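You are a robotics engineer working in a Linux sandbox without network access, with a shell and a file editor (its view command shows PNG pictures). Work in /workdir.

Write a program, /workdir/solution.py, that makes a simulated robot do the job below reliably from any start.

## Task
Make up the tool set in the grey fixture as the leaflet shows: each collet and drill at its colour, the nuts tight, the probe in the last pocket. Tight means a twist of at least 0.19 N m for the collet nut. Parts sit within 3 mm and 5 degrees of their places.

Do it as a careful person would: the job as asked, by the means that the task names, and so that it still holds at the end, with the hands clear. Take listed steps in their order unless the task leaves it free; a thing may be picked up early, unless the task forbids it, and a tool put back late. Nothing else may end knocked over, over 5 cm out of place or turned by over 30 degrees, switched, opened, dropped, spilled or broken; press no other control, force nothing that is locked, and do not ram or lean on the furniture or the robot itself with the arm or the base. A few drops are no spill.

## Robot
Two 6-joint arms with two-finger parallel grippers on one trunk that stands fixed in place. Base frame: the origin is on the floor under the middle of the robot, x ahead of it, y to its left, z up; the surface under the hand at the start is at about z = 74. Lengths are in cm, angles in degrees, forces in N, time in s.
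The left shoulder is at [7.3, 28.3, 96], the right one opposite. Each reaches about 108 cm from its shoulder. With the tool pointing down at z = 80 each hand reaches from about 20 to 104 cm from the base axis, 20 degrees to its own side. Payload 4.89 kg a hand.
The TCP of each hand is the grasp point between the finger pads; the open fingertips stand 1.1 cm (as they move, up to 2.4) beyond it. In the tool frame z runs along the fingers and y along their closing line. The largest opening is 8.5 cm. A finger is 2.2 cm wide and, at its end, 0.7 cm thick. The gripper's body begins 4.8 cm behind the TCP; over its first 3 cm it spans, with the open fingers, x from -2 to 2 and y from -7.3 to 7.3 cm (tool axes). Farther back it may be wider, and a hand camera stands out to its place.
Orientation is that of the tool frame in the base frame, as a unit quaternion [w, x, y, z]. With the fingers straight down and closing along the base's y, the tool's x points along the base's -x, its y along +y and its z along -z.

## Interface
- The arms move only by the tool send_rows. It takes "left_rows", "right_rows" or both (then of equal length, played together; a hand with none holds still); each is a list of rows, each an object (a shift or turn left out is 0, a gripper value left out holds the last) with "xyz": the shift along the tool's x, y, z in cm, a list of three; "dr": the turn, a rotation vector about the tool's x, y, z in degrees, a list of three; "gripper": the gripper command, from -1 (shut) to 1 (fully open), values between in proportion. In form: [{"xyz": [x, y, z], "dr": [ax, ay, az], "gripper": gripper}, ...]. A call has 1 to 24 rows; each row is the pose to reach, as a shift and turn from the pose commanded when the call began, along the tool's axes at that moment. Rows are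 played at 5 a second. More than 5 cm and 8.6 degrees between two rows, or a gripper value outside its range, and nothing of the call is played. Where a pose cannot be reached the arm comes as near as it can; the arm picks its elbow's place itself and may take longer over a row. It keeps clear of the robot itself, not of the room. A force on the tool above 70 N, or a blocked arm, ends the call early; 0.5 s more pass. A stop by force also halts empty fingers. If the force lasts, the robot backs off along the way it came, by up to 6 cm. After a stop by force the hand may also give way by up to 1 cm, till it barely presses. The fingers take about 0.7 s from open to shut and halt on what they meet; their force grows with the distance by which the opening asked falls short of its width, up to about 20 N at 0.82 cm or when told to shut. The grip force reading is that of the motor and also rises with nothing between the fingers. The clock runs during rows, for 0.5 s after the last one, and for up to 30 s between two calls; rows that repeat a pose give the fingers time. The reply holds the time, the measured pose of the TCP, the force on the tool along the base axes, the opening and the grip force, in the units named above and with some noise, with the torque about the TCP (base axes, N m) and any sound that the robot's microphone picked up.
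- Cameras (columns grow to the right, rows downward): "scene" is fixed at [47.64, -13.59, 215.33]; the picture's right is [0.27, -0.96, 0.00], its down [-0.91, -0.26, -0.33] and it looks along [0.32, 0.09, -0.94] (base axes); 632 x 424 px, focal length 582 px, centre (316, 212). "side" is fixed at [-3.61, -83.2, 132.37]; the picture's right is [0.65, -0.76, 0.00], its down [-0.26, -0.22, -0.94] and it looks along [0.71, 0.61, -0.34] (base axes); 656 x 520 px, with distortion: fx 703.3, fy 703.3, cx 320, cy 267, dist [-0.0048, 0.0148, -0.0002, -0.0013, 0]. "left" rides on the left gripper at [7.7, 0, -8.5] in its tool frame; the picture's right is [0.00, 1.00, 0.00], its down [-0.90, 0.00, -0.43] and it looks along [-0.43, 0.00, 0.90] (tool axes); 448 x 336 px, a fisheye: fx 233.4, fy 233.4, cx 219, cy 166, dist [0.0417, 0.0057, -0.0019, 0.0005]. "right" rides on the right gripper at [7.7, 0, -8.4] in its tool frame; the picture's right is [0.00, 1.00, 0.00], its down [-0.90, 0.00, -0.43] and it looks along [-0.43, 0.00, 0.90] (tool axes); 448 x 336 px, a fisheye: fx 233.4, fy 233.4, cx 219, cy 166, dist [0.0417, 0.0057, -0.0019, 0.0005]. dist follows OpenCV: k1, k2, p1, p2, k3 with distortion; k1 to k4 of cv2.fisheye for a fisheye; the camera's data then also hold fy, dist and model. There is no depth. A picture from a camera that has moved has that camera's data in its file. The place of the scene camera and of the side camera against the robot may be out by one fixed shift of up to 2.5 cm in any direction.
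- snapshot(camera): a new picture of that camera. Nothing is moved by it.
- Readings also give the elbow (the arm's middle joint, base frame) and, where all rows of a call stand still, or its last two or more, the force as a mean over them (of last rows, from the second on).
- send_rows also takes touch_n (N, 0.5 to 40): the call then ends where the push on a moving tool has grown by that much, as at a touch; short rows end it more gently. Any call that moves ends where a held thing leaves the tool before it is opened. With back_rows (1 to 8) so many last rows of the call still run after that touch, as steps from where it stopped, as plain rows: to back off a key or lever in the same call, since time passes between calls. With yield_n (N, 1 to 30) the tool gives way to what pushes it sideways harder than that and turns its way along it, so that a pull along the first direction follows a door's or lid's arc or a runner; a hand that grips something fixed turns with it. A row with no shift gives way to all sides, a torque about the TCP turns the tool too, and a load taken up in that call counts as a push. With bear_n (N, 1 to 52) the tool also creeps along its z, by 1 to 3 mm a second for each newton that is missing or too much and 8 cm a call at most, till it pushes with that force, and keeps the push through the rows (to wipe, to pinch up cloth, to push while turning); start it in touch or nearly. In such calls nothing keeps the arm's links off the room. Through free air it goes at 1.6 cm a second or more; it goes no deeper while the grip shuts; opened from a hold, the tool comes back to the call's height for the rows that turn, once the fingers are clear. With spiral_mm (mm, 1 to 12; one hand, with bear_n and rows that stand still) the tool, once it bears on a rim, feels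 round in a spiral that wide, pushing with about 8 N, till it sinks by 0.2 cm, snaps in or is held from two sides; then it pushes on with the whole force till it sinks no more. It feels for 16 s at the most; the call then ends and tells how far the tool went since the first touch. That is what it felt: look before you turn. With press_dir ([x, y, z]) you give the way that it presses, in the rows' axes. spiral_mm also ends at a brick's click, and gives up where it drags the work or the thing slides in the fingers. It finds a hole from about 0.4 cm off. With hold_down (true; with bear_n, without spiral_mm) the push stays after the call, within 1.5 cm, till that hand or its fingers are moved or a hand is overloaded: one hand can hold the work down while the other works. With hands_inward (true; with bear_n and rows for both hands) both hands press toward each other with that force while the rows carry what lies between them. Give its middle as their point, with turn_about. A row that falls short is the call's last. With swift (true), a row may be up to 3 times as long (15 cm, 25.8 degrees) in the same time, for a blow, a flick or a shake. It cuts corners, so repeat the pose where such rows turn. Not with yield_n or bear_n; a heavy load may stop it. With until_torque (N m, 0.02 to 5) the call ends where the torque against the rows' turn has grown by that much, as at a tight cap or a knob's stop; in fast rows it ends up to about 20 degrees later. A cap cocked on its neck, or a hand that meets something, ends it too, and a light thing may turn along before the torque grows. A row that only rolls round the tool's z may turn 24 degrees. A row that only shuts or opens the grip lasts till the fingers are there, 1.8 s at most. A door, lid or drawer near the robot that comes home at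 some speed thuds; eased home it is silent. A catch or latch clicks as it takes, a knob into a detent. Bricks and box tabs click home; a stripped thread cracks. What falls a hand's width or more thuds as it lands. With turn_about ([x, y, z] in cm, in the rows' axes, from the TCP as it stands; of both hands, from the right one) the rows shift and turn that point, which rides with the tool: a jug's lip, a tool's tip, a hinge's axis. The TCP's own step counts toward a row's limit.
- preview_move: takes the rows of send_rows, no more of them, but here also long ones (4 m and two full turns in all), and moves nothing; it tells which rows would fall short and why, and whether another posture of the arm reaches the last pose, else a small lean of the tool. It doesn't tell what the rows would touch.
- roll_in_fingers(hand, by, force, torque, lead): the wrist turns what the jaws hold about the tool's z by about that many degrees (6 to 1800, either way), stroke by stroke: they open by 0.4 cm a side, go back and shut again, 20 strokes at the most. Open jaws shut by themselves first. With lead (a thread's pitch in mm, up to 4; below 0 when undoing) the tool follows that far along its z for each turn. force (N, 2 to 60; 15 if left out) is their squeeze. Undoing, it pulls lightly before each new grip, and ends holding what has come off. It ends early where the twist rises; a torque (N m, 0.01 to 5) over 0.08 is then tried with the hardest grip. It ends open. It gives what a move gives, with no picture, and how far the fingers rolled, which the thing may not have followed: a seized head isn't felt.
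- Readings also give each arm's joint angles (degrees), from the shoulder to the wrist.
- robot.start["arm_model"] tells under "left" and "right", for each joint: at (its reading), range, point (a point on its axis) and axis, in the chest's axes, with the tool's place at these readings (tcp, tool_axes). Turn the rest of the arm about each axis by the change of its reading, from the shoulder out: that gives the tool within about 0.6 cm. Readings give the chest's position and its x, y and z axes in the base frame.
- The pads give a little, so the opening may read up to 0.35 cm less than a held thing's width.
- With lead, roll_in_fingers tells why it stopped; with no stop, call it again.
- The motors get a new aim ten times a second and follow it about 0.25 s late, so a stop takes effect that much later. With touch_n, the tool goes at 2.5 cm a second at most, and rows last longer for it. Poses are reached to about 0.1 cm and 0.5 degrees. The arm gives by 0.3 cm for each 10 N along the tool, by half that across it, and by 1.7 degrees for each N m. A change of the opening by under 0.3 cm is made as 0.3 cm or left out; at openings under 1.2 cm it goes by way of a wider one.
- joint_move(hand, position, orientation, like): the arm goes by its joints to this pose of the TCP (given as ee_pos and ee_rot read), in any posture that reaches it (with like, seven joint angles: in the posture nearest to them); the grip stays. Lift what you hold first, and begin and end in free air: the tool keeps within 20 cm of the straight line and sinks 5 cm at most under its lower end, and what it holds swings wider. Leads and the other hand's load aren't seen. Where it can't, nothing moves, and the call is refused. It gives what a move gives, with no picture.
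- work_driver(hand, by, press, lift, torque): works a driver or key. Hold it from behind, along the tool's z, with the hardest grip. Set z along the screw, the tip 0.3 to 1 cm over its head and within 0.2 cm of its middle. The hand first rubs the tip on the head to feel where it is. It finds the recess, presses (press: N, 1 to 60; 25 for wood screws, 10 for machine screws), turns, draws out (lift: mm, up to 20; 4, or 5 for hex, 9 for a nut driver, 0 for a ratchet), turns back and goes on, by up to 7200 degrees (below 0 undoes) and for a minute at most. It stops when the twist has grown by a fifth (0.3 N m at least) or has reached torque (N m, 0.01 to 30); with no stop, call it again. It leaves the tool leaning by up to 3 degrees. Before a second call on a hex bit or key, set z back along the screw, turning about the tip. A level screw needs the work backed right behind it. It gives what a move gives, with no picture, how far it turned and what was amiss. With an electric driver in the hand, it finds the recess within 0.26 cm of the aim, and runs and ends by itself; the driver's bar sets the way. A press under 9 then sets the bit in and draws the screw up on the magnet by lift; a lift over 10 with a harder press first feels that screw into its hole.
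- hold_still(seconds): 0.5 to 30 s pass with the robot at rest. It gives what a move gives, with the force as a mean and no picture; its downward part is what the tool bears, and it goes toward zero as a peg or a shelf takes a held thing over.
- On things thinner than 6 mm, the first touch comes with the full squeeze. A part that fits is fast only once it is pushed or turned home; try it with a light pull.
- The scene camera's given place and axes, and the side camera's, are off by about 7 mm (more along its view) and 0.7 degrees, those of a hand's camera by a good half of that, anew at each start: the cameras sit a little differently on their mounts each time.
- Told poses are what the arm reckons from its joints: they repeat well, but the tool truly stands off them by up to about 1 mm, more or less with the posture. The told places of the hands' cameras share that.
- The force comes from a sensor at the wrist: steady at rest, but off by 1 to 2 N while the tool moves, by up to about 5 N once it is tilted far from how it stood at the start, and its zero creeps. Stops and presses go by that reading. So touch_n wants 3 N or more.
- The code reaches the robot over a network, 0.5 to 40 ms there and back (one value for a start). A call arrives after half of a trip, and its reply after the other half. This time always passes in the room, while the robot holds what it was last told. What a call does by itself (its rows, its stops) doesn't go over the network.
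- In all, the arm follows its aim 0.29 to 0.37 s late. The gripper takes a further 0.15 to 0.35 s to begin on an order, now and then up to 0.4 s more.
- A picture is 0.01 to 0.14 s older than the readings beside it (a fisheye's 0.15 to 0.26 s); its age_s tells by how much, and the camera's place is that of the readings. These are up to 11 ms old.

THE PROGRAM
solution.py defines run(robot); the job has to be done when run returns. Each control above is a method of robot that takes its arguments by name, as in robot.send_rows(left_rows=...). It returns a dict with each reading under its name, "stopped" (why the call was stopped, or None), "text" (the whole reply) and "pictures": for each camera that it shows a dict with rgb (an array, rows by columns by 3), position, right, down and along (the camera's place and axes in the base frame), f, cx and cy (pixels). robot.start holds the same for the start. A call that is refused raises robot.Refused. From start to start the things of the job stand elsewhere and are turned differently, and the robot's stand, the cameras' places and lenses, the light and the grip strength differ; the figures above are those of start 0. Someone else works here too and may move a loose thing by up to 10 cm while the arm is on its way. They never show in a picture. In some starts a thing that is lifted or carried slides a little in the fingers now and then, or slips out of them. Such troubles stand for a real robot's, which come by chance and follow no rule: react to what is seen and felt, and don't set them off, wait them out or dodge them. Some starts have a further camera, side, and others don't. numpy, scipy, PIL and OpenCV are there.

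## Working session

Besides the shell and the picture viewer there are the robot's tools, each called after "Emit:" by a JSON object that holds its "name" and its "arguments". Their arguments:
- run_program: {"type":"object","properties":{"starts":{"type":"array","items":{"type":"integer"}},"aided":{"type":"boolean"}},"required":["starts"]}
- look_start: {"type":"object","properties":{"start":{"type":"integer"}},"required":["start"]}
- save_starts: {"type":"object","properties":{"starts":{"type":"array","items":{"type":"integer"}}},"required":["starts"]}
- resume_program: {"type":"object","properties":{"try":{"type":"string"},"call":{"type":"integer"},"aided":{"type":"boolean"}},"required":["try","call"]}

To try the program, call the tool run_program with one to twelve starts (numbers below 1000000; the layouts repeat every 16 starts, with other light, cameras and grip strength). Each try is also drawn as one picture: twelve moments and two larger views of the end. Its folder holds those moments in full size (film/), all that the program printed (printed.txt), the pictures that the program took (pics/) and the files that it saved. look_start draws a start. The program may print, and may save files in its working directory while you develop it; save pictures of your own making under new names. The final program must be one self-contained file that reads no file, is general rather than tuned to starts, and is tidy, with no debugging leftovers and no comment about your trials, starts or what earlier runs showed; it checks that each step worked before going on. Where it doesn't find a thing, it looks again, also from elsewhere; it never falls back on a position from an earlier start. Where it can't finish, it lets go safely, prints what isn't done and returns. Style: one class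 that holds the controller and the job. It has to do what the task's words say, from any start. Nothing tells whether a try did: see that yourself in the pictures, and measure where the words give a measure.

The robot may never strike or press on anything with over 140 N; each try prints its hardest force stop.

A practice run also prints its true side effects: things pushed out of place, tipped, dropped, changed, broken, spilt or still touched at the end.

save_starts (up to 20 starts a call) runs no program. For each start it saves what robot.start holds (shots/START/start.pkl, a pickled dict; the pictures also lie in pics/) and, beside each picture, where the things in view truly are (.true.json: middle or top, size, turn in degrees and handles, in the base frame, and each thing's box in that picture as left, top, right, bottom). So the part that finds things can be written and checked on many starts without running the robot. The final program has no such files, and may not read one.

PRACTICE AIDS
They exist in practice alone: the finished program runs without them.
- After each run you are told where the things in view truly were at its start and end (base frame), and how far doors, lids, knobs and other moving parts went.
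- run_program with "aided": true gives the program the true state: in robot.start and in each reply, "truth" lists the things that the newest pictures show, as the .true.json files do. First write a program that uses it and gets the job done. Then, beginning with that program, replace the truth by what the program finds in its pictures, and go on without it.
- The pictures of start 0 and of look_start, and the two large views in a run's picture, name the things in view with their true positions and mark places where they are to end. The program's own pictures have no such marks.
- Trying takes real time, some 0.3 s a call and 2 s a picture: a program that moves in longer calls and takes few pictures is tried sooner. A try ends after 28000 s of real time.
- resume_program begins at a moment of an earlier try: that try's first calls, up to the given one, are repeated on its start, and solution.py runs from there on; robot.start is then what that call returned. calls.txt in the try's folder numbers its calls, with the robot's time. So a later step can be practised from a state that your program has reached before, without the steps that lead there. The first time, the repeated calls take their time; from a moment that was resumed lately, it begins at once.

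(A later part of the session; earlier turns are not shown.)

```bash
cd /workdir/dev; cat src/d_pics.py
```

```text
# --------------------------------------------------------------------------------- pictures

TABLE_COLOUR = np.array([0.66, 0.52, 0.38], np.float32)
SPREAD_OF_MOUNT = np.array([0.4, 0.4, 0.8, 0.5, 0.5, 0.5])


def lens_curve(view, angle):
    """How far from the picture's centre, in focal lengths, a ray at that angle lands."""
    if view.dist is None:
        return np.tan(np.minimum(angle, 1.5))
    return angle * np.polyval([*view.dist[::-1], 1], angle * angle)


def project(view, points):
    local = (points - view.pos) @ view.rot
    aside = norm(local[..., :2]) + 1e-9
    scale = view.focal * lens_curve(view, np.minimum(np.arctan2(aside, local[..., 2]), 1.5)) / aside
    return view.centre + local[..., :2] * scale[..., None]


def likeness(view, material, pixels):
    """How much the view shows the material at the pixels; zero outside the picture."""
    flat = pixels.reshape(-1, 2).astype(np.float32)
    sheet = np.resize(flat, (len(flat) // 256 + 1, 256, 2))
    values = cv2.remap(view.maps[material], sheet, None, cv2.INTER_LINEAR, borderValue=100).ravel()
    return values[:len(flat)].reshape(pixels.shape[:-1]) / np.float32(100) - 1


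def material_maps(colour):
    """For each material, how much each pixel looks like it: about 1 where it does, 0 or less where not."""
    red, green, blue = np.moveaxis(colour, -1, 0)
    most = colour.max(-1)
    scale = most + 0.1
    grey = (blue - red) / scale / 0.36 + 1.0
    return [grey,
            (0.62 - most) / 0.45,
            1.4 * grey - 0.3,
            (colour.min(-1) - 0.38) / 0.25,
            np.minimum(green - 0.52, red - blue - 0.17) / 0.18,
            (np.minimum(red, green) - blue) / scale / 0.3 - 0.6,
            (red - green) / scale / 0.45 - 0.4,
            (blue - red) / scale / 0.5,
            (green - np.maximum(red, blue)) / scale / 0.3,
            (np.minimum(red, green) - blue) / scale / 0.45 - 0.4,
            2 - norm(unit(colour) - unit(TABLE_COLOUR)) / 0.05 - np.maximum(0.3 - most, 0) / 0.05]


def make_view(picture, hand, opening):
    """A picture with its camera, its colours balanced on the table's, and the fingers blanked out."""
    axes = np.stack([picture["right"], picture["down"], picture["along"]], 1)
    told = (np.array(picture["position"], float), Rotation.from_matrix(axes).as_matrix())
    view = Record(hand=hand, told=told, pos=told[0], rot=told[1], focal=picture["f"],
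                  centre=np.array([picture["cx"], picture["cy"]], float),
                  dist=np.array(picture["dist"]) if picture.get("model") == "fisheye" else None)
    colour = cv2.GaussianBlur(np.asarray(picture["rgb"], np.float32) / 255, (0, 0), 0.6)
    view.free = np.zeros(colour.shape[:2], np.uint8)
    view.free[3:-3, 3:-3] = 1
    if hand:
        lens = Record(**{**vars(view), "pos": LENS, "rot": LENS_AXES})
        spheres = hand_spheres(round(opening, 1))
        spheres = spheres[spheres[:, 2] > -9]
        sizes = view.focal * (spheres[:, 3] + 0.4) / norm(spheres[:, :3] - LENS)
        for pixel, size in zip(project(lens, spheres[:, :3]), sizes):
            cv2.circle(view.free, tuple(int(c) for c in pixel), int(size) + 2, 0, -1)
    view.depth = view.free * np.float32(1e3)
    red, green, blue = np.moveaxis(colour, -1, 0) + 0.01
    tan = (view.free > 0) & (red > 1.08 * green) & (green > 1.12 * blue) & (red < 2.8 * blue) & (red > 0.2)
    table = TABLE_COLOUR
    if tan.sum() > 500:
        table = np.median(colour[tan & (green >= np.percentile(green[tan], 30))], axis=0)
    colour *= TABLE_COLOUR / table
    view.maps = [np.clip(100 * layer + 100.5, 0, 250).astype(np.uint8) for layer in material_maps(colour)]
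    view.tones = np.clip(200 * np.sqrt(colour), 0, 255).astype(np.uint8)
    return view


def remount(view, mount):
    """Put the view's camera where the correction of its mount says."""
    view.pos, view.rot = view.told[0] + view.told[1] @ mount[:3], view.told[1] @ turn(mount[3:])


def shade(view, blocks):
    """Note for each pixel how far it sees before one of the blocks is in the way."""
    rows, columns = view.free.shape
    pixels = np.dstack(np.meshgrid(np.arange(0.5, columns, 2), np.arange(0.5, rows, 2))) - view.centre
    angles = np.linspace(0, 1.5, 200)
    angle = np.interp(norm(pixels) / view.focal, lens_curve(view, angles), angles)[..., None]
    rays = np.dstack([np.sin(angle) * unit(pixels), np.cos(angle)]) @ view.rot.T
    depth = np.full(rays.shape[:2], 1e3, np.float32)
    for block in blocks:
        middle, half = block.kind.boxes[0]
        eye, ways = (view.pos - block.pos) @ block.rot - middle, rays @ block.rot + 1e-9
        slabs = np.abs((half - 0.1) / ways)
        enter, leave = (-eye / ways - slabs).max(-1), (-eye / ways + slabs).min(-1)
        depth = np.where((enter < leave) & (enter > 0), np.minimum(depth, enter + 0.4), depth)
    view.depth = cv2.resize(depth.astype(np.float32), (columns, rows), interpolation=cv2.INTER_NEAREST) * view.free


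def in_sight(view, points, pixels):
    rows, columns = view.depth.shape
    column, row = np.moveaxis(np.clip(pixels + 0.5, 0, [columns - 1, rows - 1]).astype(int), -1, 0)
    return view.depth[row, column] > norm(points - view.pos)


def pictured(view, point, tangent, inward):
    """Outline points in a view: their pixels, the pixels per cm and the ways along and into the outline."""
    pixel = project(view, point)
    slope = np.stack([project(view, point + 0.01 * axis) - pixel for axis in np.eye(3)], -1) / 0.01
    along = apply(slope, tangent)
    across = unit(along[:, ::-1] * [1, -1])
    return pixel, slope, along, across * np.where(dot(across, apply(slope, inward)) < 0, -1, 1)[:, None]


def edge_profiles(thing, view, offsets):
    """Samples across the thing's outline in a view, at offsets in pixels that count inward."""
    point, tangent, inward, material = contour(thing, view.pos)
    pixel, slope, along, across = pictured(view, point, tangent, inward)
    keep = in_sight(view, point, pixel) & (norm(along) > 0.25 * norm(slope).mean(-1))
    point, material, pull = point[keep], material[keep], np.einsum("nij,ni->nj", slope[keep], across[keep])
    pixels = pixel[keep, None] + offsets[:, None] * across[keep, None]
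    values = np.zeros(pixels.shape[:2])
    for index in np.unique(material):
        values[material == index] = likeness(view, index, pixels[material == index])
    return point, pull, material, values


def find_edges(thing, view, reach):
    """Where the picture shows the thing's outline: points, pixels per cm, offsets in pixels and weights."""
    reach = max(1.5, reach * view.focal / norm(middle_of(thing) - view.pos))
    offsets = np.arange(-int(2 * reach) - 3, int(2 * reach) + 4) / 2
    point, pull, material, values = edge_profiles(thing, view, offsets)
    steps, offsets = values[:, 4:] - values[:, :-4], offsets[2:-2]
    best = (steps * (1 - 0.4 * (offsets / offsets[-1]) ** 2)).argmax(1)
    height = steps[np.arange(len(best)), best]
    peak = np.maximum(steps - height[:, None] / 2, 0) * (np.abs(offsets - offsets[best, None]) < 2.1)
    weight = np.clip(height / 0.3 - 0.2, 0, 1) * (best > 0) * (best < len(offsets) - 1)
    return point, pull, material, dot(peak, offsets) / (peak.sum(1) + 1e-9), weight, reach


def fit(thing, views, modes, reaches, mount=None):
    """Move the thing till its outline lies on the pictures' edges.

    Each row of modes is a shift and a turn about its middle that it may well have made. A mount that
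    is given is fitted along with it. The edges are sought within each of the reaches in turn.
    """
    modes, count = np.asarray(modes, float), len(modes)
    first_middle, first_rot = middle_of(thing), thing.rot
    state = np.r_[np.zeros(count + BARE), [] if mount is None else mount / SPREAD_OF_MOUNT]
    for reach in reaches:
        rows = []
        for view in views:
            point, pull, material, offset, weight, pixels = find_edges(thing, view, reach)
            bleed = 0.6 * np.eye(BARE)[material]  # each material's edges show a little in or out
            offset = offset - bleed @ state[count:count + BARE]
            effect = np.c_[np.c_[pull, np.radians(np.cross(point - middle_of(thing), pull))] @ modes.T, bleed]
            weight = weight * np.where(material == STEEL, 0.3, 1) * min(1, 30 / (weight.sum() + 1))
            if mount is not None:
                own = np.c_[pull @ view.rot, np.radians(np.cross(point - view.pos, pull)) @ view.rot]
                effect = np.c_[effect, -own * SPREAD_OF_MOUNT]
            rows.append(np.c_[effect, offset, weight, np.full(len(offset), pixels / 3)])
        rows = np.concatenate(rows)
        effect, (offset, weight, scale) = rows[:, :-3], rows[:, -3:].T
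        step = np.zeros(len(state))
        for slack in (3, 2, 1, 1):
            trust = weight / (1 + ((offset - effect @ step) / (slack * scale)) ** 2) / (2 * scale) ** 2
            step = np.linalg.solve((effect.T * trust) @ effect + np.eye(len(state)), (effect.T * trust) @ offset - state)
        state = state + step
        motion = state[:count] @ modes
        thing.rot = turn(motion[3:]) @ first_rot
        thing.pos = first_middle + motion[:3] - thing.rot @ thing.kind.middle
        if mount is not None:
            mount[:] = state[-6:] * SPREAD_OF_MOUNT
            for view in views:
                remount(view, mount)


def agreement(thing, views):
    """For each material of the thing, how well the views show its outline (0 to 1), and from how many points."""
    sums, counts = np.zeros((2, BARE))
    for view in views:
        _, _, material, values = edge_profiles(thing, view, np.array([-2.2, -1.2, 1.2, 2.2]))
        inside, outside = values[:, 2:].mean(1), values[:, :2].mean(1)
        np.add.at(sums, material, np.clip((inside - outside) / 0.35, -0.5, 1) * np.clip(inside / 0.4, 0, 1))
        np.add.at(counts, material, 1)
    return sums / np.maximum(counts, 1), counts


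WAYS = heading(np.arange(16) * 22.5)[:, :2]


def way_of(vectors):
    """The nearest of the sixteen ways."""
    return (vectors[:, :2] @ WAYS.T).argmax(1)


def either_side(image, step):
    """An image as it is a step ahead of each pixel, and a step behind."""
    return [cv2.warpAffine(image, np.c_[np.eye(2), side * step], image.shape[1::-1], borderMode=cv2.BORDER_REPLICATE)
            for side in (-1, 1)]


def rim_maps(view, material, blur):
    """For each inward way, how much each pixel looks like the material's rim. Any edge will do for bare metal."""
    if material == PLAIN:
        sides = [either_side(view.tones / np.float32(200), 1.3 * way) for way in WAYS]
        maps = np.array([np.minimum(norm(inside - outside) / 0.07, 1) for inside, outside in sides])
        maps = np.maximum(maps - 0.7 * np.roll(maps, 4, 0), 0)
    else:
        sides = [either_side(view.maps[material] / np.float32(100) - 1, 1.3 * way) for way in WAYS]
        maps = [np.clip((inside - outside) / 0.35, 0, 1) * np.clip(inside / 0.4, 0, 1) for inside, outside in sides]
    return np.array([np.pad(cv2.GaussianBlur(layer, (0, 0), blur), 1) for layer in maps])


def moved_in_hand(held, view, pad, hinge):
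    """The pose to which a held part has slid or swung about the pads' hinge, or None if the view shows it unmoved."""
    ways = np.array([held.rot[:, 2], np.cross(held.rot[:, 2], hinge), hinge])
    count, maps = len(contour(held, view.pos, True)[0]), lru_cache(lambda *key: rim_maps(view, *key))
    odds = [0.008, 0.03, 0, 0.0007 if held.kind.length > 11 else 0.005]

    def posed(move):
        swing = turn(move[3] * hinge)
        return Record(kind=held.kind, pos=pad + swing @ (held.pos - pad) + move[:3] @ ways, rot=swing @ held.rot)

    def best_near(move, blur, steps, counts):
        *spans, angles = (step * np.arange(-n, n + 1) for step, n in zip(steps, counts))
        options, shifts = [], np.stack(grid(*spans), 1)
        for angle in angles:
            point, tangent, inward, material = contour(posed(move + [0, 0, 0, angle]), view.pos, True)
            way, material = way_of(pictured(view, point, tangent, inward)[3]), np.where(np.isin(material, METALS), PLAIN, material)
            pixels = project(view, point + (shifts @ ways)[:, None])
            column, row = np.clip(pixels + 1.5, 0, np.add(view.free.shape[::-1], 1)).astype(int).T
            shown = np.zeros(row.shape)
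            for index in np.unique(material):
                chosen = material == index
                shown[chosen] = maps(index, blur)[way[chosen, None], row[chosen], column[chosen]]
            moves = move + np.c_[shifts, np.full(len(shifts), angle)]
            scores = norm(np.cross(tangent, unit(point - view.pos))) @ (shown - 0.15) / count - np.abs(moves) @ odds
            options.append((scores.max(), moves[scores.argmax()]))
        return max(options, key=lambda option: option[0])

    closely = 0.7, (0.04, 0.07, 0.07, 0.7), (5, 4, 2, 4)
    score, move = best_near(best_near(np.zeros(4), 1.5, (0.15, 0.2, 0.1, 2.0), (16, 5, 0, 30))[1], *closely)
    return posed(move * [1, 1, 0, 1]) if score > best_near(np.zeros(4), *closely)[0] + 0.05 else None


PITCH = 0.25  # of the maps that look straight down on the table
SURE = 0.4  # the belief from which a sighting counts
```

```bash
cd /workdir/dev; cat src/d2_detect.py src/d3_grips.py
```

```text
def edge_maps(level):
    """For each of sixteen inward ways, how much a level map shows an outline at or next to each place."""
    maps = []
    for way in WAYS:
        inside, outside = either_side(level, way[::-1] * 0.35 / PITCH)
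        edge = np.clip((inside - outside) / 0.35 - 0.1, 0, 1) * np.clip(inside / 0.4, 0, 1)
        edge = (255 * edge).astype(np.uint8)
        maps.append(np.pad(edge // 2 + cv2.dilate(edge, np.ones((3, 3))) // 2, 100))
    return maps


def rest_poses(kind):
    """The ways in which a kind may rest on the table with its middle over the origin, in groups that look alike."""
    if kind.boxes is not None:
        angles = np.arange(-90.0, 90, 4) if kind.radius < 15 else np.arange(-30.0, 31, 2)
        groups = [(yaw(angles), kind.length)]
    else:
        ways = heading(np.arange(0, 360, 7.5 if kind.length > 5 else 22.5))
        groups = [(frame(ways, UP), kind.radius)]
        if kind.family in ("holder", "collet", "nut"):
            leaning = [UP, *(UP + 0.17 * ways[::6])] if kind is HOLDER else [UP]
            groups += [(frame(leaning, X), kind.length / 2), (frame([-UP], X), kind.length / 2)]
    return [[Record(kind=kind, rot=rot, pos=(TABLE + height) * UP - rot @ kind.middle) for rot in rots]
            for rots, height in groups]


def any_poses(kind):
    """The ways in which a fallen part may lean or lie on other things, in groups by their lean."""
    groups, step = [], 12 if kind.length > 5 else 30
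    for lean in np.arange(0, 181, 18 if kind.length > 5 else 30):
        ways = heading(np.linspace(0, 360, int(360 / step * np.sin(np.radians(lean))) + 1, endpoint=False))
        rots = frame(np.sin(np.radians(lean)) * ways + np.cos(np.radians(lean)) * UP, np.cross(UP, ways))
        lowest = ((kind.spheres[:, :3] - kind.middle) @ rots[0, 2]).min()
        groups.append([Record(kind=kind, rot=rot, pos=(TABLE + height - lowest) * UP - rot @ kind.middle)
                       for rot in rots for height in np.arange(0, 11, 0.75)])
    return groups


class Overview:
    """The views laid flat between two corners on the table, to guess where things are."""

    def __init__(self, views, low, high):
        self.views, self.near, self.corner = views, [], np.array([low[0], low[1], 0])
        self.shape = tuple((np.subtract(high, low)[:2] / PITCH).astype(int))
        self.edges = {}
        self.bare = (self.level(TABLE, BARE) > 0.5).astype(np.uint8)
        open_ground = cv2.findNonZero(cv2.dilate(cv2.erode(self.bare, np.ones((13, 13))), np.ones((9, 9))))
        self.table = 1 if open_ground is None else cv2.fillConvexPoly(np.zeros(self.shape), cv2.convexHull(open_ground), 1)

    def level(self, height, material):
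        """How much the views show the material on a level plane."""
        points = (np.dstack([*np.indices(self.shape) * PITCH, np.full(self.shape, height)]) + self.corner).astype(np.float32)
        total, seen = np.zeros((2, *self.shape), np.float32)
        for view in self.views:
            pixels, reach = project(view, points), norm(points - view.pos)
            weight = in_sight(view, points, pixels) * ((view.pos[2] - height) / reach * 30 / reach) ** 2
            total += weight * np.clip(likeness(view, material, pixels), 0, 1)
            seen += weight
        return total / (seen + 0.01)

    def answer(self, rest):
        """For each place, how well the outline of a thing resting there would agree with the views."""
        point, _, inward, material = contour(rest, middle_of(rest) + 300 * UP)
        ways, cells, (rows, columns) = way_of(inward), np.round(point[:, :2] / PITCH).astype(int) + 100, self.shape
        shares = []
        for index in np.unique(material):
            chosen = np.flatnonzero((material == index) & (norm(inward[:, :2]) > 0.02))
            if len(chosen) > 3:
                height, total = round(np.median(point[chosen, 2]) * 2) / 2, np.zeros(self.shape, np.uint16)
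                if (height, index) not in self.edges:
                    self.edges[height, index] = edge_maps(self.level(height, index))
                for i in chosen[:250]:
                    total += self.edges[height, index][ways[i]][cells[i, 0]:, cells[i, 1]:][:rows, :columns]
                shares.append(total / np.float32(255 * len(chosen[:250])))
        return 0.7 * np.mean(shares, axis=0) + 0.3 * np.min(shares, axis=0) if shares else np.zeros(self.shape)

    def guesses(self, rests):
        """The places where a thing in one of the rest poses may be, the likeliest first."""
        best, answers = np.zeros(self.shape, int), np.zeros(self.shape)
        for index, rest in enumerate(rests):
            answer = self.answer(rest) * self.table
            best, answers = np.where(answer > answers, index, best), np.maximum(answer, answers)
        for _ in range(150):
            row, column = np.unravel_index(answers.argmax(), self.shape)
            if answers[row, column] < 0.1:
                return
            rest = rests[best[row, column]]
            yield Record(kind=rest.kind, rot=rest.rot, pos=rest.pos + self.corner + PITCH * np.array([row, column, 0]),
                         answer=answers[row, column])
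            answers[max(row - 6, 0):row + 7, max(column - 6, 0):column + 7] = 0


def freedom(thing, slide, lean):
    """The modes in which a resting thing may be off its supposed pose."""
    axis = thing.rot[:, 2]
    if thing.kind.boxes is not None:
        return [[*slide * X, 0, 0, 0], [*slide * Y, 0, 0, 0], [0, 0, 0, *lean * UP]]
    across = frame(axis, UP + 0.01 * X).T[:2]
    return [*np.c_[np.diag([slide, slide, 0.3 * slide]), np.zeros((3, 3))], *np.c_[np.zeros((2, 3)), lean * across]]


def views_of(thing, views, count=8):
    """The nearest of the views that show the thing."""
    points = thing.pos + np.outer([0.4, 1, 1.6] if thing.kind.boxes is None else [1], thing.rot @ thing.kind.middle)
    shown = [view for view in views if thing.kind.boxes is not None or in_sight(view, points, project(view, points)).any()]
    return sorted(shown, key=lambda view: norm(view.pos - middle_of(thing)))[:count]


def belief(thing, views):
    """How sure it is, from 0 to 1, that the views show the thing at its pose."""
    scores, counts = agreement(thing, views)
    steel = 0.1 if abs(thing.rot[2, 2]) > 0.9 else 0.7
    weights = np.minimum(counts, 25) * np.where(np.arange(len(counts)) == STEEL, steel, 1)
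    paint = thing.kind.paint
    return min(dot(scores, weights) / max(weights.sum(), 1), 1.3 * scores[paint]) * min(1, counts[paint] / 8)


def clashes(thing, other, slack=0.15):
    """Whether the two cannot both be where they are said to be. Upright parts may stand in a block's holes."""
    if thing.kind.boxes is not None:
        return other.kind.boxes is not None and distance_to(other, thing.pos + 0.5 * UP) < 0
    if thing.rot[2, 2] > 0.97 and thing.kind.family in getattr(other.kind, "holds", ()):
        return False
    core = thing.pos + (0.7 * (thing.kind.spheres[:, :3] - thing.kind.middle) + thing.kind.middle) @ thing.rot.T
    together = other.kind.boxes is None and norm(middle_of(thing) - middle_of(other)) < min(thing.kind.radius, other.kind.radius)
    return together or distance_to(other, core).min() < -slack


def either_way(thing):
    """A lying part as it is and end for end about its painted zone."""
    kind = thing.kind
    if kind.boxes is not None or abs(thing.rot[2, 2]) > 0.5:
        return [thing]
    mark = np.median(kind.walls[kind.walls[:, 4] == kind.paint, 0])
    return [thing, Record(kind=kind, rot=yaw(180.0) @ thing.rot, pos=thing.pos + 2 * mark * thing.rot[:, 2])]


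def search(kinds, overview, known, earlier, poses=rest_poses):
    """The things of these kinds that the views show besides the known ones.

    The guesses come from the overview, the blocks' holes and where things were earlier. They are fitted
    in rounds, and a round skips those that the surest things so far explain.
    """
    streams = [(kind, overview.guesses(rests)) for kind in kinds for rests in poses(kind)]
    for kind in kinds:
        places = [(block.pos + block.rot @ hole, np.eye(3)) for block in known
                  if kind.family in getattr(block.kind, "holds", ()) for hole in block.kind.holes]
        places = [(thing.pos, thing.rot) for thing in earlier if thing.kind is kind] + places
        streams.append((kind, iter([Record(kind=kind, pos=pos, rot=rot) for pos, rot in places])))
    fitted, taken = [], []
    for _ in range(4):
        sure = known + [thing for thing in taken if thing.belief > 0.62]
        for kind, stream in streams:
            missing = kind.count - sum(other.kind is kind for other in sure)
            free = (guess for guess in stream if not any(clashes(guess, other, 0.7) for other in sure))
            for guess in itertools.islice(free, missing + 3 if missing > 0 else 0):
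                for thing in either_way(guess):
                    near = overview.near if overview.near and thing.rot[2, 2] > 0.9 else views_of(thing, overview.views)
                    if near:
                        fit(thing, near, freedom(thing, 0.7, 7), (0.7, 0.6, 0.5, 0.4, 0.3, 0.2, 0.2))
                        thing.belief = belief(thing, near)
                        fitted.append(thing)
        taken = []
        for thing in sorted(fitted, key=lambda thing: -thing.belief * (thing.kind.length * thing.kind.radius) ** 0.2):
            others = known + taken
            if (thing.belief > SURE and sum(other.kind is thing.kind for other in others) < thing.kind.count
                    and not any(clashes(thing, other) for other in others)):
                taken.append(thing)
    return taken


def find_leaflet(overview):
    """The leaflet, which leans back from its lower edge, or None."""
    found = []
    for foot in itertools.islice(overview.guesses(rest_poses(LEAFLET_FOOT)[0]), 4):
        leaflet = Record(kind=LEAFLET, pos=foot.pos - 3 * foot.rot[:, 0], rot=foot.rot @ turn([0, 28.6, 0]))
        fit(leaflet, overview.views, freedom(leaflet, 1, 3), (3, 2, 1.5, 1, 0.5, 0.3))
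        found.append((belief(leaflet, overview.views), len(found), leaflet))
    return max(found)[2] if found and max(found)[0] > 0.6 else None


# ------------------------------------------------------------------------------------ grips

PITCHES = np.r_[20:60:5.0, 60:151:15.0]
HOVER = 0.2  # how far a part is lifted to be dragged
SHARES = np.r_[0, 0.03, np.linspace(0.07, 1, 14)]  # where along a slide it is checked


def grips(width, sites, depths, liked, merit=0.0, skew=0.0, corner=0.0, pitches=PITCHES, ends=(-9, 30)):
    """Ways to hold a part where it is that wide, as its poses in the tool frame.

    The pads take it at one of the sites along its axis, at one of the depths beyond the TCP and that far
    toward the corner of theirs that reaches furthest round it. The pitch is the angle between the fingers
    and the axis; below 0 the camera is on the side of the part's foot. A part that lies askew between the
    pads spans more, and the pads turn it straight. Between its ends the pads have to reach past the axis.
    """
    site, depth, pitch = grid(sites, depths, np.r_[-pitches, pitches])
    rot = turn(np.outer(180 - pitch, Y)) @ turn(skew * X)
    pos = np.outer(depth, UP) + np.outer(corner * np.sign(pitch * (90 - np.abs(pitch))), X) - site[:, None] * rot[:, :, 2]
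    tip = (np.linspace(-1.1, 1.1, 9)[:, None] * X + finger_tip(width) * UP - pos[:, None]) * [1, 0, 1]
    axis = unit(rot[:, None, :, 2] * [1, 0, 1])
    along, past = dot(tip, axis) / np.cos(np.radians(skew)), dot(tip, np.cross(axis, Y)) * np.sign(pitch)[:, None]
    reach = np.where((along > ends[0]) & (along < ends[1]), past, 0).max(1)
    merit = (merit - 0.01 * np.abs(np.abs(pitch) - abs(liked)) - 0.3 * (liked < 0) * (pitch > 0) - 0.02 * abs(skew)
             - 0.1 * np.abs(site - sites[0]) - 0.3 * np.abs(depth - depths[0]) + np.minimum(reach - 0.6, 0)
             - 0.03 * abs(skew) * (np.minimum(site - ends[0], ends[1] - site) < 1))
    span = (width + 2.2 * np.sin(np.radians(abs(skew)))) / np.cos(np.radians(skew))
    return one_of(Record(rot=rot, pos=pos, pitch=pitch, merit=merit), reach > 0.14, width=width, span=span)


@lru_cache(maxsize=None)
def firm_grips(family, radius):
    """The grips in which a part can be carried."""
    return {"holder": [grips(4.6, [8.2, 7.6], [1.3, 0.7, 1.7], 45)],
            "probe": [grips(4.0, [10.1, 10.6], [1.3, 0.7, 1.7], 45), grips(4.6, [8.3], [1.3, 0.7, 1.7], 90, -0.8)],
            "collet": [grips(2.44, [2.8, 1.6], [1.7, 2.0], 30)],
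            "drill": [grips(2 * radius, [7.0], [1.2, 1.9, 2.58 - radius, 2.86 - radius], -40)],
            "nut": [grips(4.15, [1.5, 0.8], [1.5, 1.8], -35)]}[family]


@lru_cache(maxsize=None)
def weak_grips(family, radius, length):
    """The grips that will do to drag a lying part out of a tight spot."""
    shank = [(4.6, [7.9, 8.3]), (2.95, [5.4]), (2.35, [3.4]), (2.0, [2.6]), (1.1, [0.4, -0.2])]
    zones = {"holder": [*shank, (3.16, [10.2, 11.3, 12.0, 12.6])], "probe": [*shank, (4.0, [10.2, 11.5, 12.8])],
             "collet": [(2.44, [2.8]), (2.05, [0.4])], "drill": [(2 * radius, [0.5, 4.0, 8.0])], "nut": [(4.15, [1.1])]}
    pads = [(radius - 0.14, 0)] if family == "drill" else [(0.7, 0), (0.25, 0.85)]
    options = [grips(width, sites, [finger_tip(width) - cover], 90, -0.05 * abs(sites[0] - 8), skew, corner,
                     np.arange(42.0, 139, 6), (0.25, length - 0.3))
               for width, sites in zones[family] for cover, corner in pads for skew in (0, -12, 12, -24, 24, -32, 32)]
    return [grip for grip in options if len(grip.pos)]


def turning_grip(kind):
    """The grip for a part that stands at its station."""
    width, site, depth = {"holder": (3.16, 10.6, 1.3), "probe": (4.0, 11.2, 1.3), "collet": (2.44, 3.6, 1.8),
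                          "drill": (2 * kind.radius, 7.5, 1.5), "nut": (4.15, 1.3, 1.6)}[kind.family]
    return grips(width, [site], [depth], 35)


def feeling_grip(kind):
    """The way to hold the lower edges of the fingertips 1 cm over the top of an upright part."""
    width, top = {"holder": (2.5, 12.4), "probe": (1.3, 14.6), "collet": (1.3, 3.5), "drill": (0.0, kind.length),
                  "nut": (2.5, 2.25)}[kind.family]
    return grips(width, [top + 1], [finger_tip(width)], 35, corner=-1.1)


def tool_poses(thing, held_pos, held_rot, roll):
    """Where the tool is when it holds the thing so, rolled by that much about the thing's axis."""
    rot = thing.rot @ yaw(roll) @ np.swapaxes(held_rot, -1, -2)
    return thing.pos - apply(rot, held_pos), rot


def gripped(thing, pos, rot):
    """The thing's pose in the frame of a tool that shuts on it there. It gives way to the pads on the level."""
    site = (pos + 1.6 * rot[:, 2] - thing.pos) @ thing.rot[:, 2]
    level = (rot[:, 1] * [1, 1, 0]) @ rot
    point, axis = (thing.pos + site * thing.rot[:, 2] - pos) @ rot, thing.rot[:, 2] @ rot
    point, axis = point - point[1] / level[1] * level, unit(axis - axis[1] / level[1] * level)
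    return Record(kind=thing.kind, pos=point - site * axis, rot=frame(axis, np.cross(Y, axis)))


def placed(load, pos, rot):
    """Where a load is when the tool is at that pose."""
    return Record(kind=load.kind, pos=pos + rot @ load.pos, rot=rot @ load.rot)


def slid(thing, slides, share, pos, rot):
    """Where a pose that rides with the thing is after a share of the slides."""
    spin, middle = yaw(share * slides.angle), middle_of(thing)
    return middle + apply(spin, pos - middle) + np.expand_dims(share, -1) * slides.shift + HOVER * UP, spin @ rot


def one_of(options, index, **facts):
    """The chosen rows out of a record of columns."""
    return Record(**{**{name: column[index] for name, column in vars(options).items()}, **facts})
```

```bash
cd /workdir/dev; cat src/e_motion.py
```

```text
# -------------------------------------------------------------------------------------- job

# Heights of a part's foot above the table: at its place, where it is let go, the highest at which it counts
# as being in its hole, and from where it is lowered.
HEIGHTS = {"holder": (0.8, 1.6, 4.0, 10.0), "probe": (0.8, 1.6, 4.0, 10.0), "collet": (10.75, 11.85, 12.7, 15.5),
           "drill": (9.6, 9.6, 10.6, 16.6), "nut": (12.2, 12.5, 14.0, 22.0)}
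SEATED = 0.28  # how far above its place a part may be felt
EASY = 0.6  # the score from which a grip has room to spare
ATTEMPTS = 8
THREAD = 0.15  # pitch
TIGHT = 0.3  # the twist to be felt at a nut, which leaves a margin over the 0.19 asked

# Where to try for a hole, along and across the plane of the finger pads, the likeliest first.
TAPS = sorted(itertools.product(0.16 * np.arange(-3, 4), (0, 0.14, -0.14)), key=lambda tap: np.hypot(tap[0], 2 * tap[1]))

# Views of the left half of the table, as (eye, target, heading of the picture's top) from the fixture.
SURVEY = [((-24, 8, 30), (-6, 6, 2), 180), ((-20, 26, 33), (-14, 26, 0), 180), ((-20, 46, 34), (-12, 46, 0), 180),
          ((-6, 28, 32), (0, 14, 4), 120), ((2, 42, 34), (6, 42, 0), 60), ((1, 24, 34), (4, 22, 0), 30),
          ((3, 8, 34), (4, 6, 4), 30), ((-14, 6, 33), (-14, 6, 0), 30)]


class Trouble(Exception):
    """A step did not go as it should."""


def need(condition, complaint):
    if not condition:
        raise Trouble(complaint)


def hand_for(pos):
    return "left" if pos[1] > 0 else "right"


def above_place(part):
    return part.pos[2] - TABLE - HEIGHTS[part.kind.family][0]


class ToolSetJob:
    """The controller and the job."""

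    def __init__(self, robot):
        self.robot = robot
        self.reading = robot.start
        self.aim = {hand: self.pose(hand) for hand in SIDE}
        self.opening = dict.fromkeys(SIDE, OPEN)
        self.mount = {hand: np.zeros(6) for hand in SIDE}
        self.load = dict.fromkeys(SIDE)
        self.things = []
        self.views = []
        self.fixture = None
        self.stations = []
        self.to_do = []
        self.step = None
        self.overview = None
        self.way_out = None
        self.at_work = None
        self.mishaps = []
        self.random = np.random.default_rng(0)

    # ------------------------------------------------------------------------------- moving

    def pose(self, hand):
        w, x, y, z = self.reading[f"{hand}_ee_rot"]
        return np.array(self.reading[f"{hand}_ee_pos"], float), Rotation.from_quat([x, y, z, w]).as_matrix()

    def play(self, hand, positions, rotations, opening=None, **options):
        """Send the poses as rows. Returns why the arm stopped early, or None."""
        extra = {} if opening is None else {"gripper": float(np.clip(2 * opening / OPEN - 1, -1, 1))}
        for first in range(0, len(positions), 24):
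            pos, rot = positions[first:first + 24], rotations[first:first + 24]
            shifts, turns = (pos - self.aim[hand][0]) @ self.aim[hand][1], turn_between(self.aim[hand][1], rot)
            rows = [{"xyz": xyz.tolist(), "dr": dr.tolist(), **extra} for xyz, dr in zip(shifts, turns)]
            self.reading = self.robot.send_rows(**{f"{hand}_rows": rows}, **options)
            if self.reading["stopped"]:
                self.aim[hand] = self.pose(hand)
                return self.reading["stopped"]
            self.aim[hand] = pos[-1], rot[-1]
        return None

    def glide(self, hand, pos, rot=None, step=1.5, **options):
        """Move in a straight line and come to rest. Returns why the arm stopped early, or None."""
        start, axes = self.aim[hand]
        spin = np.zeros(3) if rot is None else turn_between(axes, rot)
        count = int(max(norm(pos - start) / step, norm(spin) / 8)) + 1
        shares = np.r_[np.arange(1, count + 1) / count, 1, 1][:, None]
        return self.play(hand, start + shares * (pos - start), axes @ turn(shares * spin), **options)

    def set_grip(self, hand, opening):
        """Open or shut the fingers. Returns the opening that they reach."""
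        self.play(hand, *(part[None] for part in self.aim[hand]), opening=opening)
        self.opening[hand] = self.reading[f"{hand}_grip_width"]
        return self.opening[hand]

    def clearance(self, hand, pos, rot, opening, load=None, ignore=(), also=()):
        """For each tool pose, the room that the arm, the hand and what it holds have around them."""
        spheres = hand_spheres(round(float(opening), 1))
        if load is not None:
            spheres = np.r_[spheres, np.c_[load.kind.spheres[:, :3] @ load.rot.T + load.pos, load.kind.spheres[:, 3]]]
        links = arm_shape(hand, arm_joints(hand, pos, rot)[0])[2]
        points = np.concatenate([spheres[:, :3] @ np.swapaxes(rot, -1, -2) + pos[:, None], links], 1)
        return self.room(points, np.r_[spheres[:, 3], np.full(links.shape[1], 6.0)], ignore, also)

    def room(self, points, radii, ignore=(), also=()):
        """The least distance from each row of spheres to the table and the things on it."""
        radii = np.broadcast_to(radii, points.shape[:2])
        gaps = np.minimum(points[..., 2] - radii - TABLE + 0.1, FAR)
        lows, highs = (points - radii[..., None]).min(0, initial=1e3), (points + radii[..., None]).max(0, initial=-1e3)
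        for thing in without(self.things, [*ignore, *also]) + list(also):
            low, high = bounds(thing)
            near = np.flatnonzero((np.maximum(low - highs, lows - high) < FAR).all(-1))
            if len(near):
                gaps[:, near] = np.minimum(gaps[:, near], distance_to(thing, points[:, near]) - radii[:, near])
        return gaps.min(-1)

    def exits(self, hand, pos, rot):
        """Clear, straight ways up from a pose, as joint angles."""
        home, ways = unit((shoulder(hand) - pos) * [1, 1, 0]), [arm_joints(hand, pos[None], rot)[0]]
        for rise, back in itertools.product((5, 11, 19), (0, 0.7)):
            places = pos + np.linspace(0, rise, rise + 1)[:, None] * (UP + back * home)
            joints, fine = arm_joints(hand, places, rot)
            if fine[1:].all() and np.abs(np.diff(joints, axis=0)).max() < 20:
                room = self.clearance(hand, places, np.tile(rot, (rise + 1, 1, 1)), self.opening[hand], self.load[hand])
                if room.min() > min(room[0], 1.0) - 0.15:
                    ways.append(joints)
        return ways

    def route(self, hand, pos, rot):
        """Rows that take the hand to the pose without coming near anything, or None."""
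        routes = [(one, other, []) for one in self.exits(hand, *self.aim[hand]) for other in self.exits(hand, pos, rot)]
        routes.sort(key=lambda way: norm(np.diff(np.r_[way[0], way[1][::-1]], axis=0) * [2, 2, 1.5, 0.6, 0.6, 0.3]).sum())
        for index in self.random.integers(len(routes), size=150):
            one, other, _ = routes[index]
            detour = (one[-1] + other[-1]) / 2 + self.random.normal([0, -15, 10, 0, 0, 0], [10, 12, 15, 30, 20, 50])
            routes.append((one, other, [np.clip(detour, *JOINT_RANGE)]))
        for one, other, detour in routes:
            stops = [one[-1], *detour, other[-1]]
            legs = [np.linspace(a, b, int(np.abs((b - a) * [3, 3, 2, 1, 1, 0.6]).max() / 3) + 2) for a, b in zip(stops, stops[1:])]
            places, axes, _ = arm_shape(hand, np.concatenate(legs))
            steps = norm(np.diff(places, axis=0)) + 0.15 * norm(turn_between(axes[:-1], axes[1:]))
            gone = np.r_[0, np.cumsum(steps)]
            room = self.clearance(hand, places, axes, self.opening[hand], self.load[hand])
            wanted = np.minimum(np.minimum(room[0] + 0.15 * gone, room[-1] + 0.15 * (gone[-1] - gone)), 2.6) - 0.2
            floor = np.minimum(places[0, 2] + norm((places - places[0])[:, :2]),
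                               places[-1, 2] + norm((places - places[-1])[:, :2]))
            if (room >= wanted).all() and (places[:, 2] > np.minimum(floor - 4, TABLE + 15)).all():
                rows = [self.paced(hand, leg) for leg in (one, *legs, other[::-1]) if len(leg) > 1]
                return arm_shape(hand, np.concatenate(rows))[:2]
        return None

    @staticmethod
    def paced(hand, joints):
        """As few of the joint angles along a leg as the limits of a row allow."""
        places, axes, _ = arm_shape(hand, joints)
        cost = np.maximum.reduce([norm(np.diff(places, axis=0)) / 4.4, norm(turn_between(axes[:-1], axes[1:])) / 8,
                                  np.abs(np.diff(joints, axis=0)).max(1) / 10])
        cost = np.r_[0, np.cumsum(cost + 1e-9)]
        marks = np.linspace(0, cost[-1], int(cost[-1]) + 2)[1:]
        return np.stack([np.interp(marks, cost, column) for column in joints.T], 1)

    def travel(self, hand, pos, rot):
        """Go to the pose through free air and come to rest there."""
        for other in SIDE:
            if other != hand:
                self.park(other)
        return self.go(hand, pos, rot)

    def go(self, hand, pos, rot):
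        rows = self.route(hand, pos, rot)
        if rows is None:
            return False
        stopped = self.play(hand, *(np.concatenate([column, column[[-1] * 3]]) for column in rows))
        self.aim[hand] = self.pose(hand)
        return not stopped and norm(self.aim[hand][0] - pos) < 1.0

    def park(self, hand):
        place = np.array([52.0, 68.0 * SIDE[hand], 110.0])
        if norm(self.aim[hand][0] - place) > 3:
            self.go(hand, place, frame(-UP, heading(180.0 + 30 * SIDE[hand])))

    # ------------------------------------------------------------------------------ looking

    def blocks(self):
        return [thing for thing in self.things if thing.kind.boxes is not None and thing.kind.paint != PLAIN]

    def snap(self, hand):
        picture = self.robot.snapshot(camera=hand)["pictures"][hand]
        view = make_view(picture, hand, self.reading[f"{hand}_grip_width"])
        remount(view, self.mount[hand])
        shade(view, self.blocks())
        return view

    def look(self, hand, target, eye, top=None):
        """Take a picture of the target from as near to the eye as the hand gets; top is the way its top should face."""
        back, rise, roll = grid([0, 2, 4, 7, 10, 14, 19, 25], [0, 2.5, 5, 9, 14], np.arange(0, 360, 15.0))
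        eyes = eye + back[:, None] * unit((shoulder(hand) - eye) * [1, 1, 0]) + rise[:, None] * UP
        axes = frame(target - eyes, X + 0.01 * Y) @ yaw(roll) @ turn([-10, 0, 0])
        rot = axes @ LENS_AXES.T
        pos = eyes - rot @ LENS
        joints, fine = arm_joints(hand, pos, rot)
        cost = back + 1.2 * rise + 0.02 * np.abs(joints - arm_joints(hand, *self.aim[hand])[0]).max(1)
        if top is not None:
            cost += 6 * (1 - dot(unit(rot[:, :, 0] * [1, 1, 0]), top))
        choices = np.flatnonzero(fine)
        choices = choices[self.clearance(hand, pos[choices], rot[choices], self.opening[hand]) > 2.0]
        for choice in choices[np.argsort(cost[choices])][:3]:
            if self.travel(hand, pos[choice], rot[choice]):
                return self.snap(hand)
        return None

    def look_around(self, hand, target, bearings, elevation, distance=17.0):
        """Views of the target from the bearings, which count from the side of the hand's shoulder."""
        home = np.degrees(np.arctan2(*(shoulder(hand) - target)[1::-1]))
        ways = heading(home + np.array(bearings, float))
        slope = np.radians(elevation)
        views = [self.look(hand, target, target + distance * (np.cos(slope) * way + np.sin(slope) * UP), -way * np.sign(elevation - 50))
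                 for way in ways]
        return [view for view in views if view is not None]

    def sweep(self, around, scatter):
        """Views of the whole table, taken from above all that may stand on it."""
        self.clear_hands()
        known, views = self.things, []
        self.things = [unseen(around + 5 * X, (80, 200, 20.5)), unseen(around + 30 * X, (40, 200, 26))]
        try:
            for hand, side in SIDE.items():
                self.set_grip(hand, OPEN)
                for eye, target, top in SURVEY:
                    eye = np.add(eye, [*self.random.uniform(-scatter, scatter, 2), 0])
                    views.append(self.look(hand, around + np.multiply(target, [1, side, 1]), around + eye * [1, side, 1],
                                           heading(side * (top + self.random.normal(0, 8 * scatter)))))
        finally:
            self.things = known
        return [view for view in views if view is not None]

    def clear_hands(self):
        for hand in sorted(SIDE, key=lambda hand: -self.aim[hand][0][0]):
            self.park(hand)

    def find_fixture(self, scatter):
        """Find the fixture, calibrate the hand cameras on it and read which pocket is for which colour."""
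        self.things = [unseen(np.array([120, 0, TABLE]), (130, 300, 20.5))]
        self.clear_hands()
        scene = make_view(self.robot.snapshot(camera="scene")["pictures"]["scene"], None, OPEN)
        rough = next(Overview([scene], [60, -70], [125, 70]).guesses(rest_poses(FIXTURE)[0]), None)
        need(rough, "the scene camera doesn't show the fixture")
        views = self.sweep(rough.pos, scatter)
        guess = next(Overview(views, rough.pos - [15, 35, 0], rough.pos + [15, 35, 0]).guesses(rest_poses(FIXTURE)[0]), None)
        need(guess, "the hand cameras don't show the fixture")
        fits = [Record(**vars(guess)) for _ in SIDE]
        for hand, fixture in zip(SIDE, fits):
            own = [view for view in views if view.hand == hand]
            need(len(own) > 3, "too few views of the fixture")
            fit(fixture, own, freedom(fixture, 1, 2), (1.5, 1, 0.7, 0.5, 0.3, 0.2, 0.2, 0.2), self.mount[hand])
        fixture = Record(kind=FIXTURE, pos=(fits[0].pos + fits[1].pos) / 2, rot=frame(UP, fits[0].rot[:, 0] + fits[1].rot[:, 0]))
        need(belief(fixture, views) > 0.65, "the fixture doesn't look as it should")
        pockets = POCKETS @ fixture.rot.T + fixture.pos
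        labels = pockets[:, None] + np.array([(x, y, 0) for x in (-3.4, 3.4) for y in (-1, 0, 1)]) @ fixture.rot.T
        shown = np.sum([[np.clip(likeness(view, paint, project(view, labels)), 0, 1).sum(1) for paint in COLOURS.values()]
                        for view in views], axis=0)
        order = max(itertools.permutations(range(5)), key=lambda order: shown[range(4), order[:4]].sum())
        self.stations = [Record(name=name, pos=pockets[index] - 7.5 * UP, parts=[])
                         for name, index in zip([*COLOURS, "last"], order)]
        self.fixture, self.views = fixture, views

    def loose(self, *kinds):
        return without([thing for thing in self.things if any(thing.kind is kind for kind in kinds)],
                       [part for station in self.stations for part in station.parts])

    def missing(self, kinds):
        return [kind for kind in kinds if sum(thing.kind is kind for thing in self.things) < kind.count]

    def take_stock(self):
        """List anew what the views show on the table, and look at the drills from the side."""
        low, high = self.fixture.pos - [38, 70, 0], self.fixture.pos + [30, 70, 0]
        earlier, self.overview = self.loose(*PARTS, RACK, TRAY, BLOCK), Overview(self.views, low, high)
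        self.things = [self.fixture, *(part for station in self.stations for part in station.parts)]
        self.things += search([RACK, TRAY, BLOCK], self.overview, self.things, earlier)
        self.things.append(find_leaflet(self.overview) or unseen(self.fixture.pos + 31 * X, (40, 60, 28)))
        for view in self.views:
            shade(view, self.blocks())
        self.overview = Overview(self.views, low, high)
        self.things += search(self.missing(without(PARTS, DRILLS.values())), self.overview, self.things, earlier)
        known = list(self.things)
        for block in self.loose(BLOCK) if self.missing(DRILLS.values()) else ():
            self.things.append(unseen(block.pos, (2, 17, 11.2), block.rot))
            self.overview.near = self.look_around(hand_for(block.pos), block.pos + 5 * UP, (-35, 0, 35), 42, 21)
        self.things = known
        self.things += search(self.missing(DRILLS.values()), self.overview, known, earlier)
        self.overview.edges.clear()

    def rummage(self, site):
        """Look closely at a place where something went wrong. Parts may lean there or lie on other things."""
        self.things.append(unseen(site, (14, 14, 14)))
        views = [self.look(hand_for(site), site + 3 * UP, site + 28 * UP + 11 * way) for way in heading(np.arange(0, 360, 60.0))]
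        views = [view for view in views if view is not None]
        self.things.pop()
        doubted = [part for part in self.loose(*PARTS) if norm(middle_of(part) - site) < 14 and belief(part, views) < 0.5
                   and self.lift_for(part) < 3]
        self.things = without(self.things, doubted)
        overview = Overview(views, site - 15, site + 15)
        overview.table = 1
        self.things += search(self.missing(PARTS), overview, self.things, doubted, any_poses)

    def survey(self):
        """Find every thing. While some are missing, add views from other places."""
        for scatter in (0, 7, 9):
            if self.fixture is None:
                self.find_fixture(scatter + 3 * self.random.random() * bool(self.things))
            else:
                self.views = self.views * (scatter > 0) + self.sweep(self.fixture.pos, scatter)
            self.take_stock()
            for count, (pos, _) in enumerate(self.mishaps[:-4:-1]):
                if count + scatter == 0 or self.missing(PARTS):
                    self.rummage(np.r_[pos[:2], TABLE])
            for part in self.loose(*PARTS):
                self.set_down(part)
            if not self.missing([*PARTS, RACK, TRAY, BLOCK]):
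                return

    def set_down(self, thing):
        """Correct a part's height and lean by what it must be resting on."""
        kind = thing.kind
        if abs(thing.rot[2, 2]) > 0.96 and kind.length < 11:
            thing.pos, thing.rot = middle_of(thing), frame(np.sign(thing.rot[2, 2]) * UP, X)
            thing.pos = thing.pos - thing.rot @ kind.middle
        floors = [TABLE]
        for block in self.blocks():
            if distance_to(block, middle_of(thing) * [1, 1, 0] + (TABLE + 0.5) * UP) < 0:
                floors = [TABLE + block.kind.length, *(TABLE + hole[2] for hole in block.kind.holes)]
        drops = (kind.spheres[:, :3] @ thing.rot[2] + thing.pos[2]).min() - np.array(floors)
        if np.abs(drops).min() < 0.5:
            thing.pos = thing.pos - drops[np.abs(drops).argmin()] * UP

    def refind(self, thing, views):
        """Fit a resting part closely to fresh views. Returns whether they show it about where it was."""
        if not views:
            return False
        modes = [[*0.3 * X, 0, 0, 0], [*0.3 * Y, 0, 0, 0]]
        if abs(thing.rot[2, 2]) < 0.999 and len(views) > 1:
            fit(thing, views, freedom(thing, 0.5, 5), (0.7, 0.6, 0.5, 0.3, 0.2))
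            self.set_down(thing)
        if abs(thing.rot[2, 2]) < 0.7:
            modes.append([0, 0, 0, *4 * UP])
        fit(thing, views, modes, (0.5, 0.3, 0.2, 0.12, 0.12))
        return belief(thing, views) > 0.25

    def refind_blocks(self, part, views):
        """Follow the loose blocks next to a part, which may have been nudged."""
        for block in self.loose(RACK, TRAY, BLOCK):
            if views and distance_to(block, middle_of(part)) < part.kind.length / 2 + 4:
                moved = Record(**vars(block))
                fit(moved, views, freedom(block, 0.7, 4), (1.5, 1, 0.7, 0.5, 0.3, 0.2))
                if belief(moved, views) > belief(block, views) + 0.15:
                    block.pos, block.rot = moved.pos, moved.rot
```

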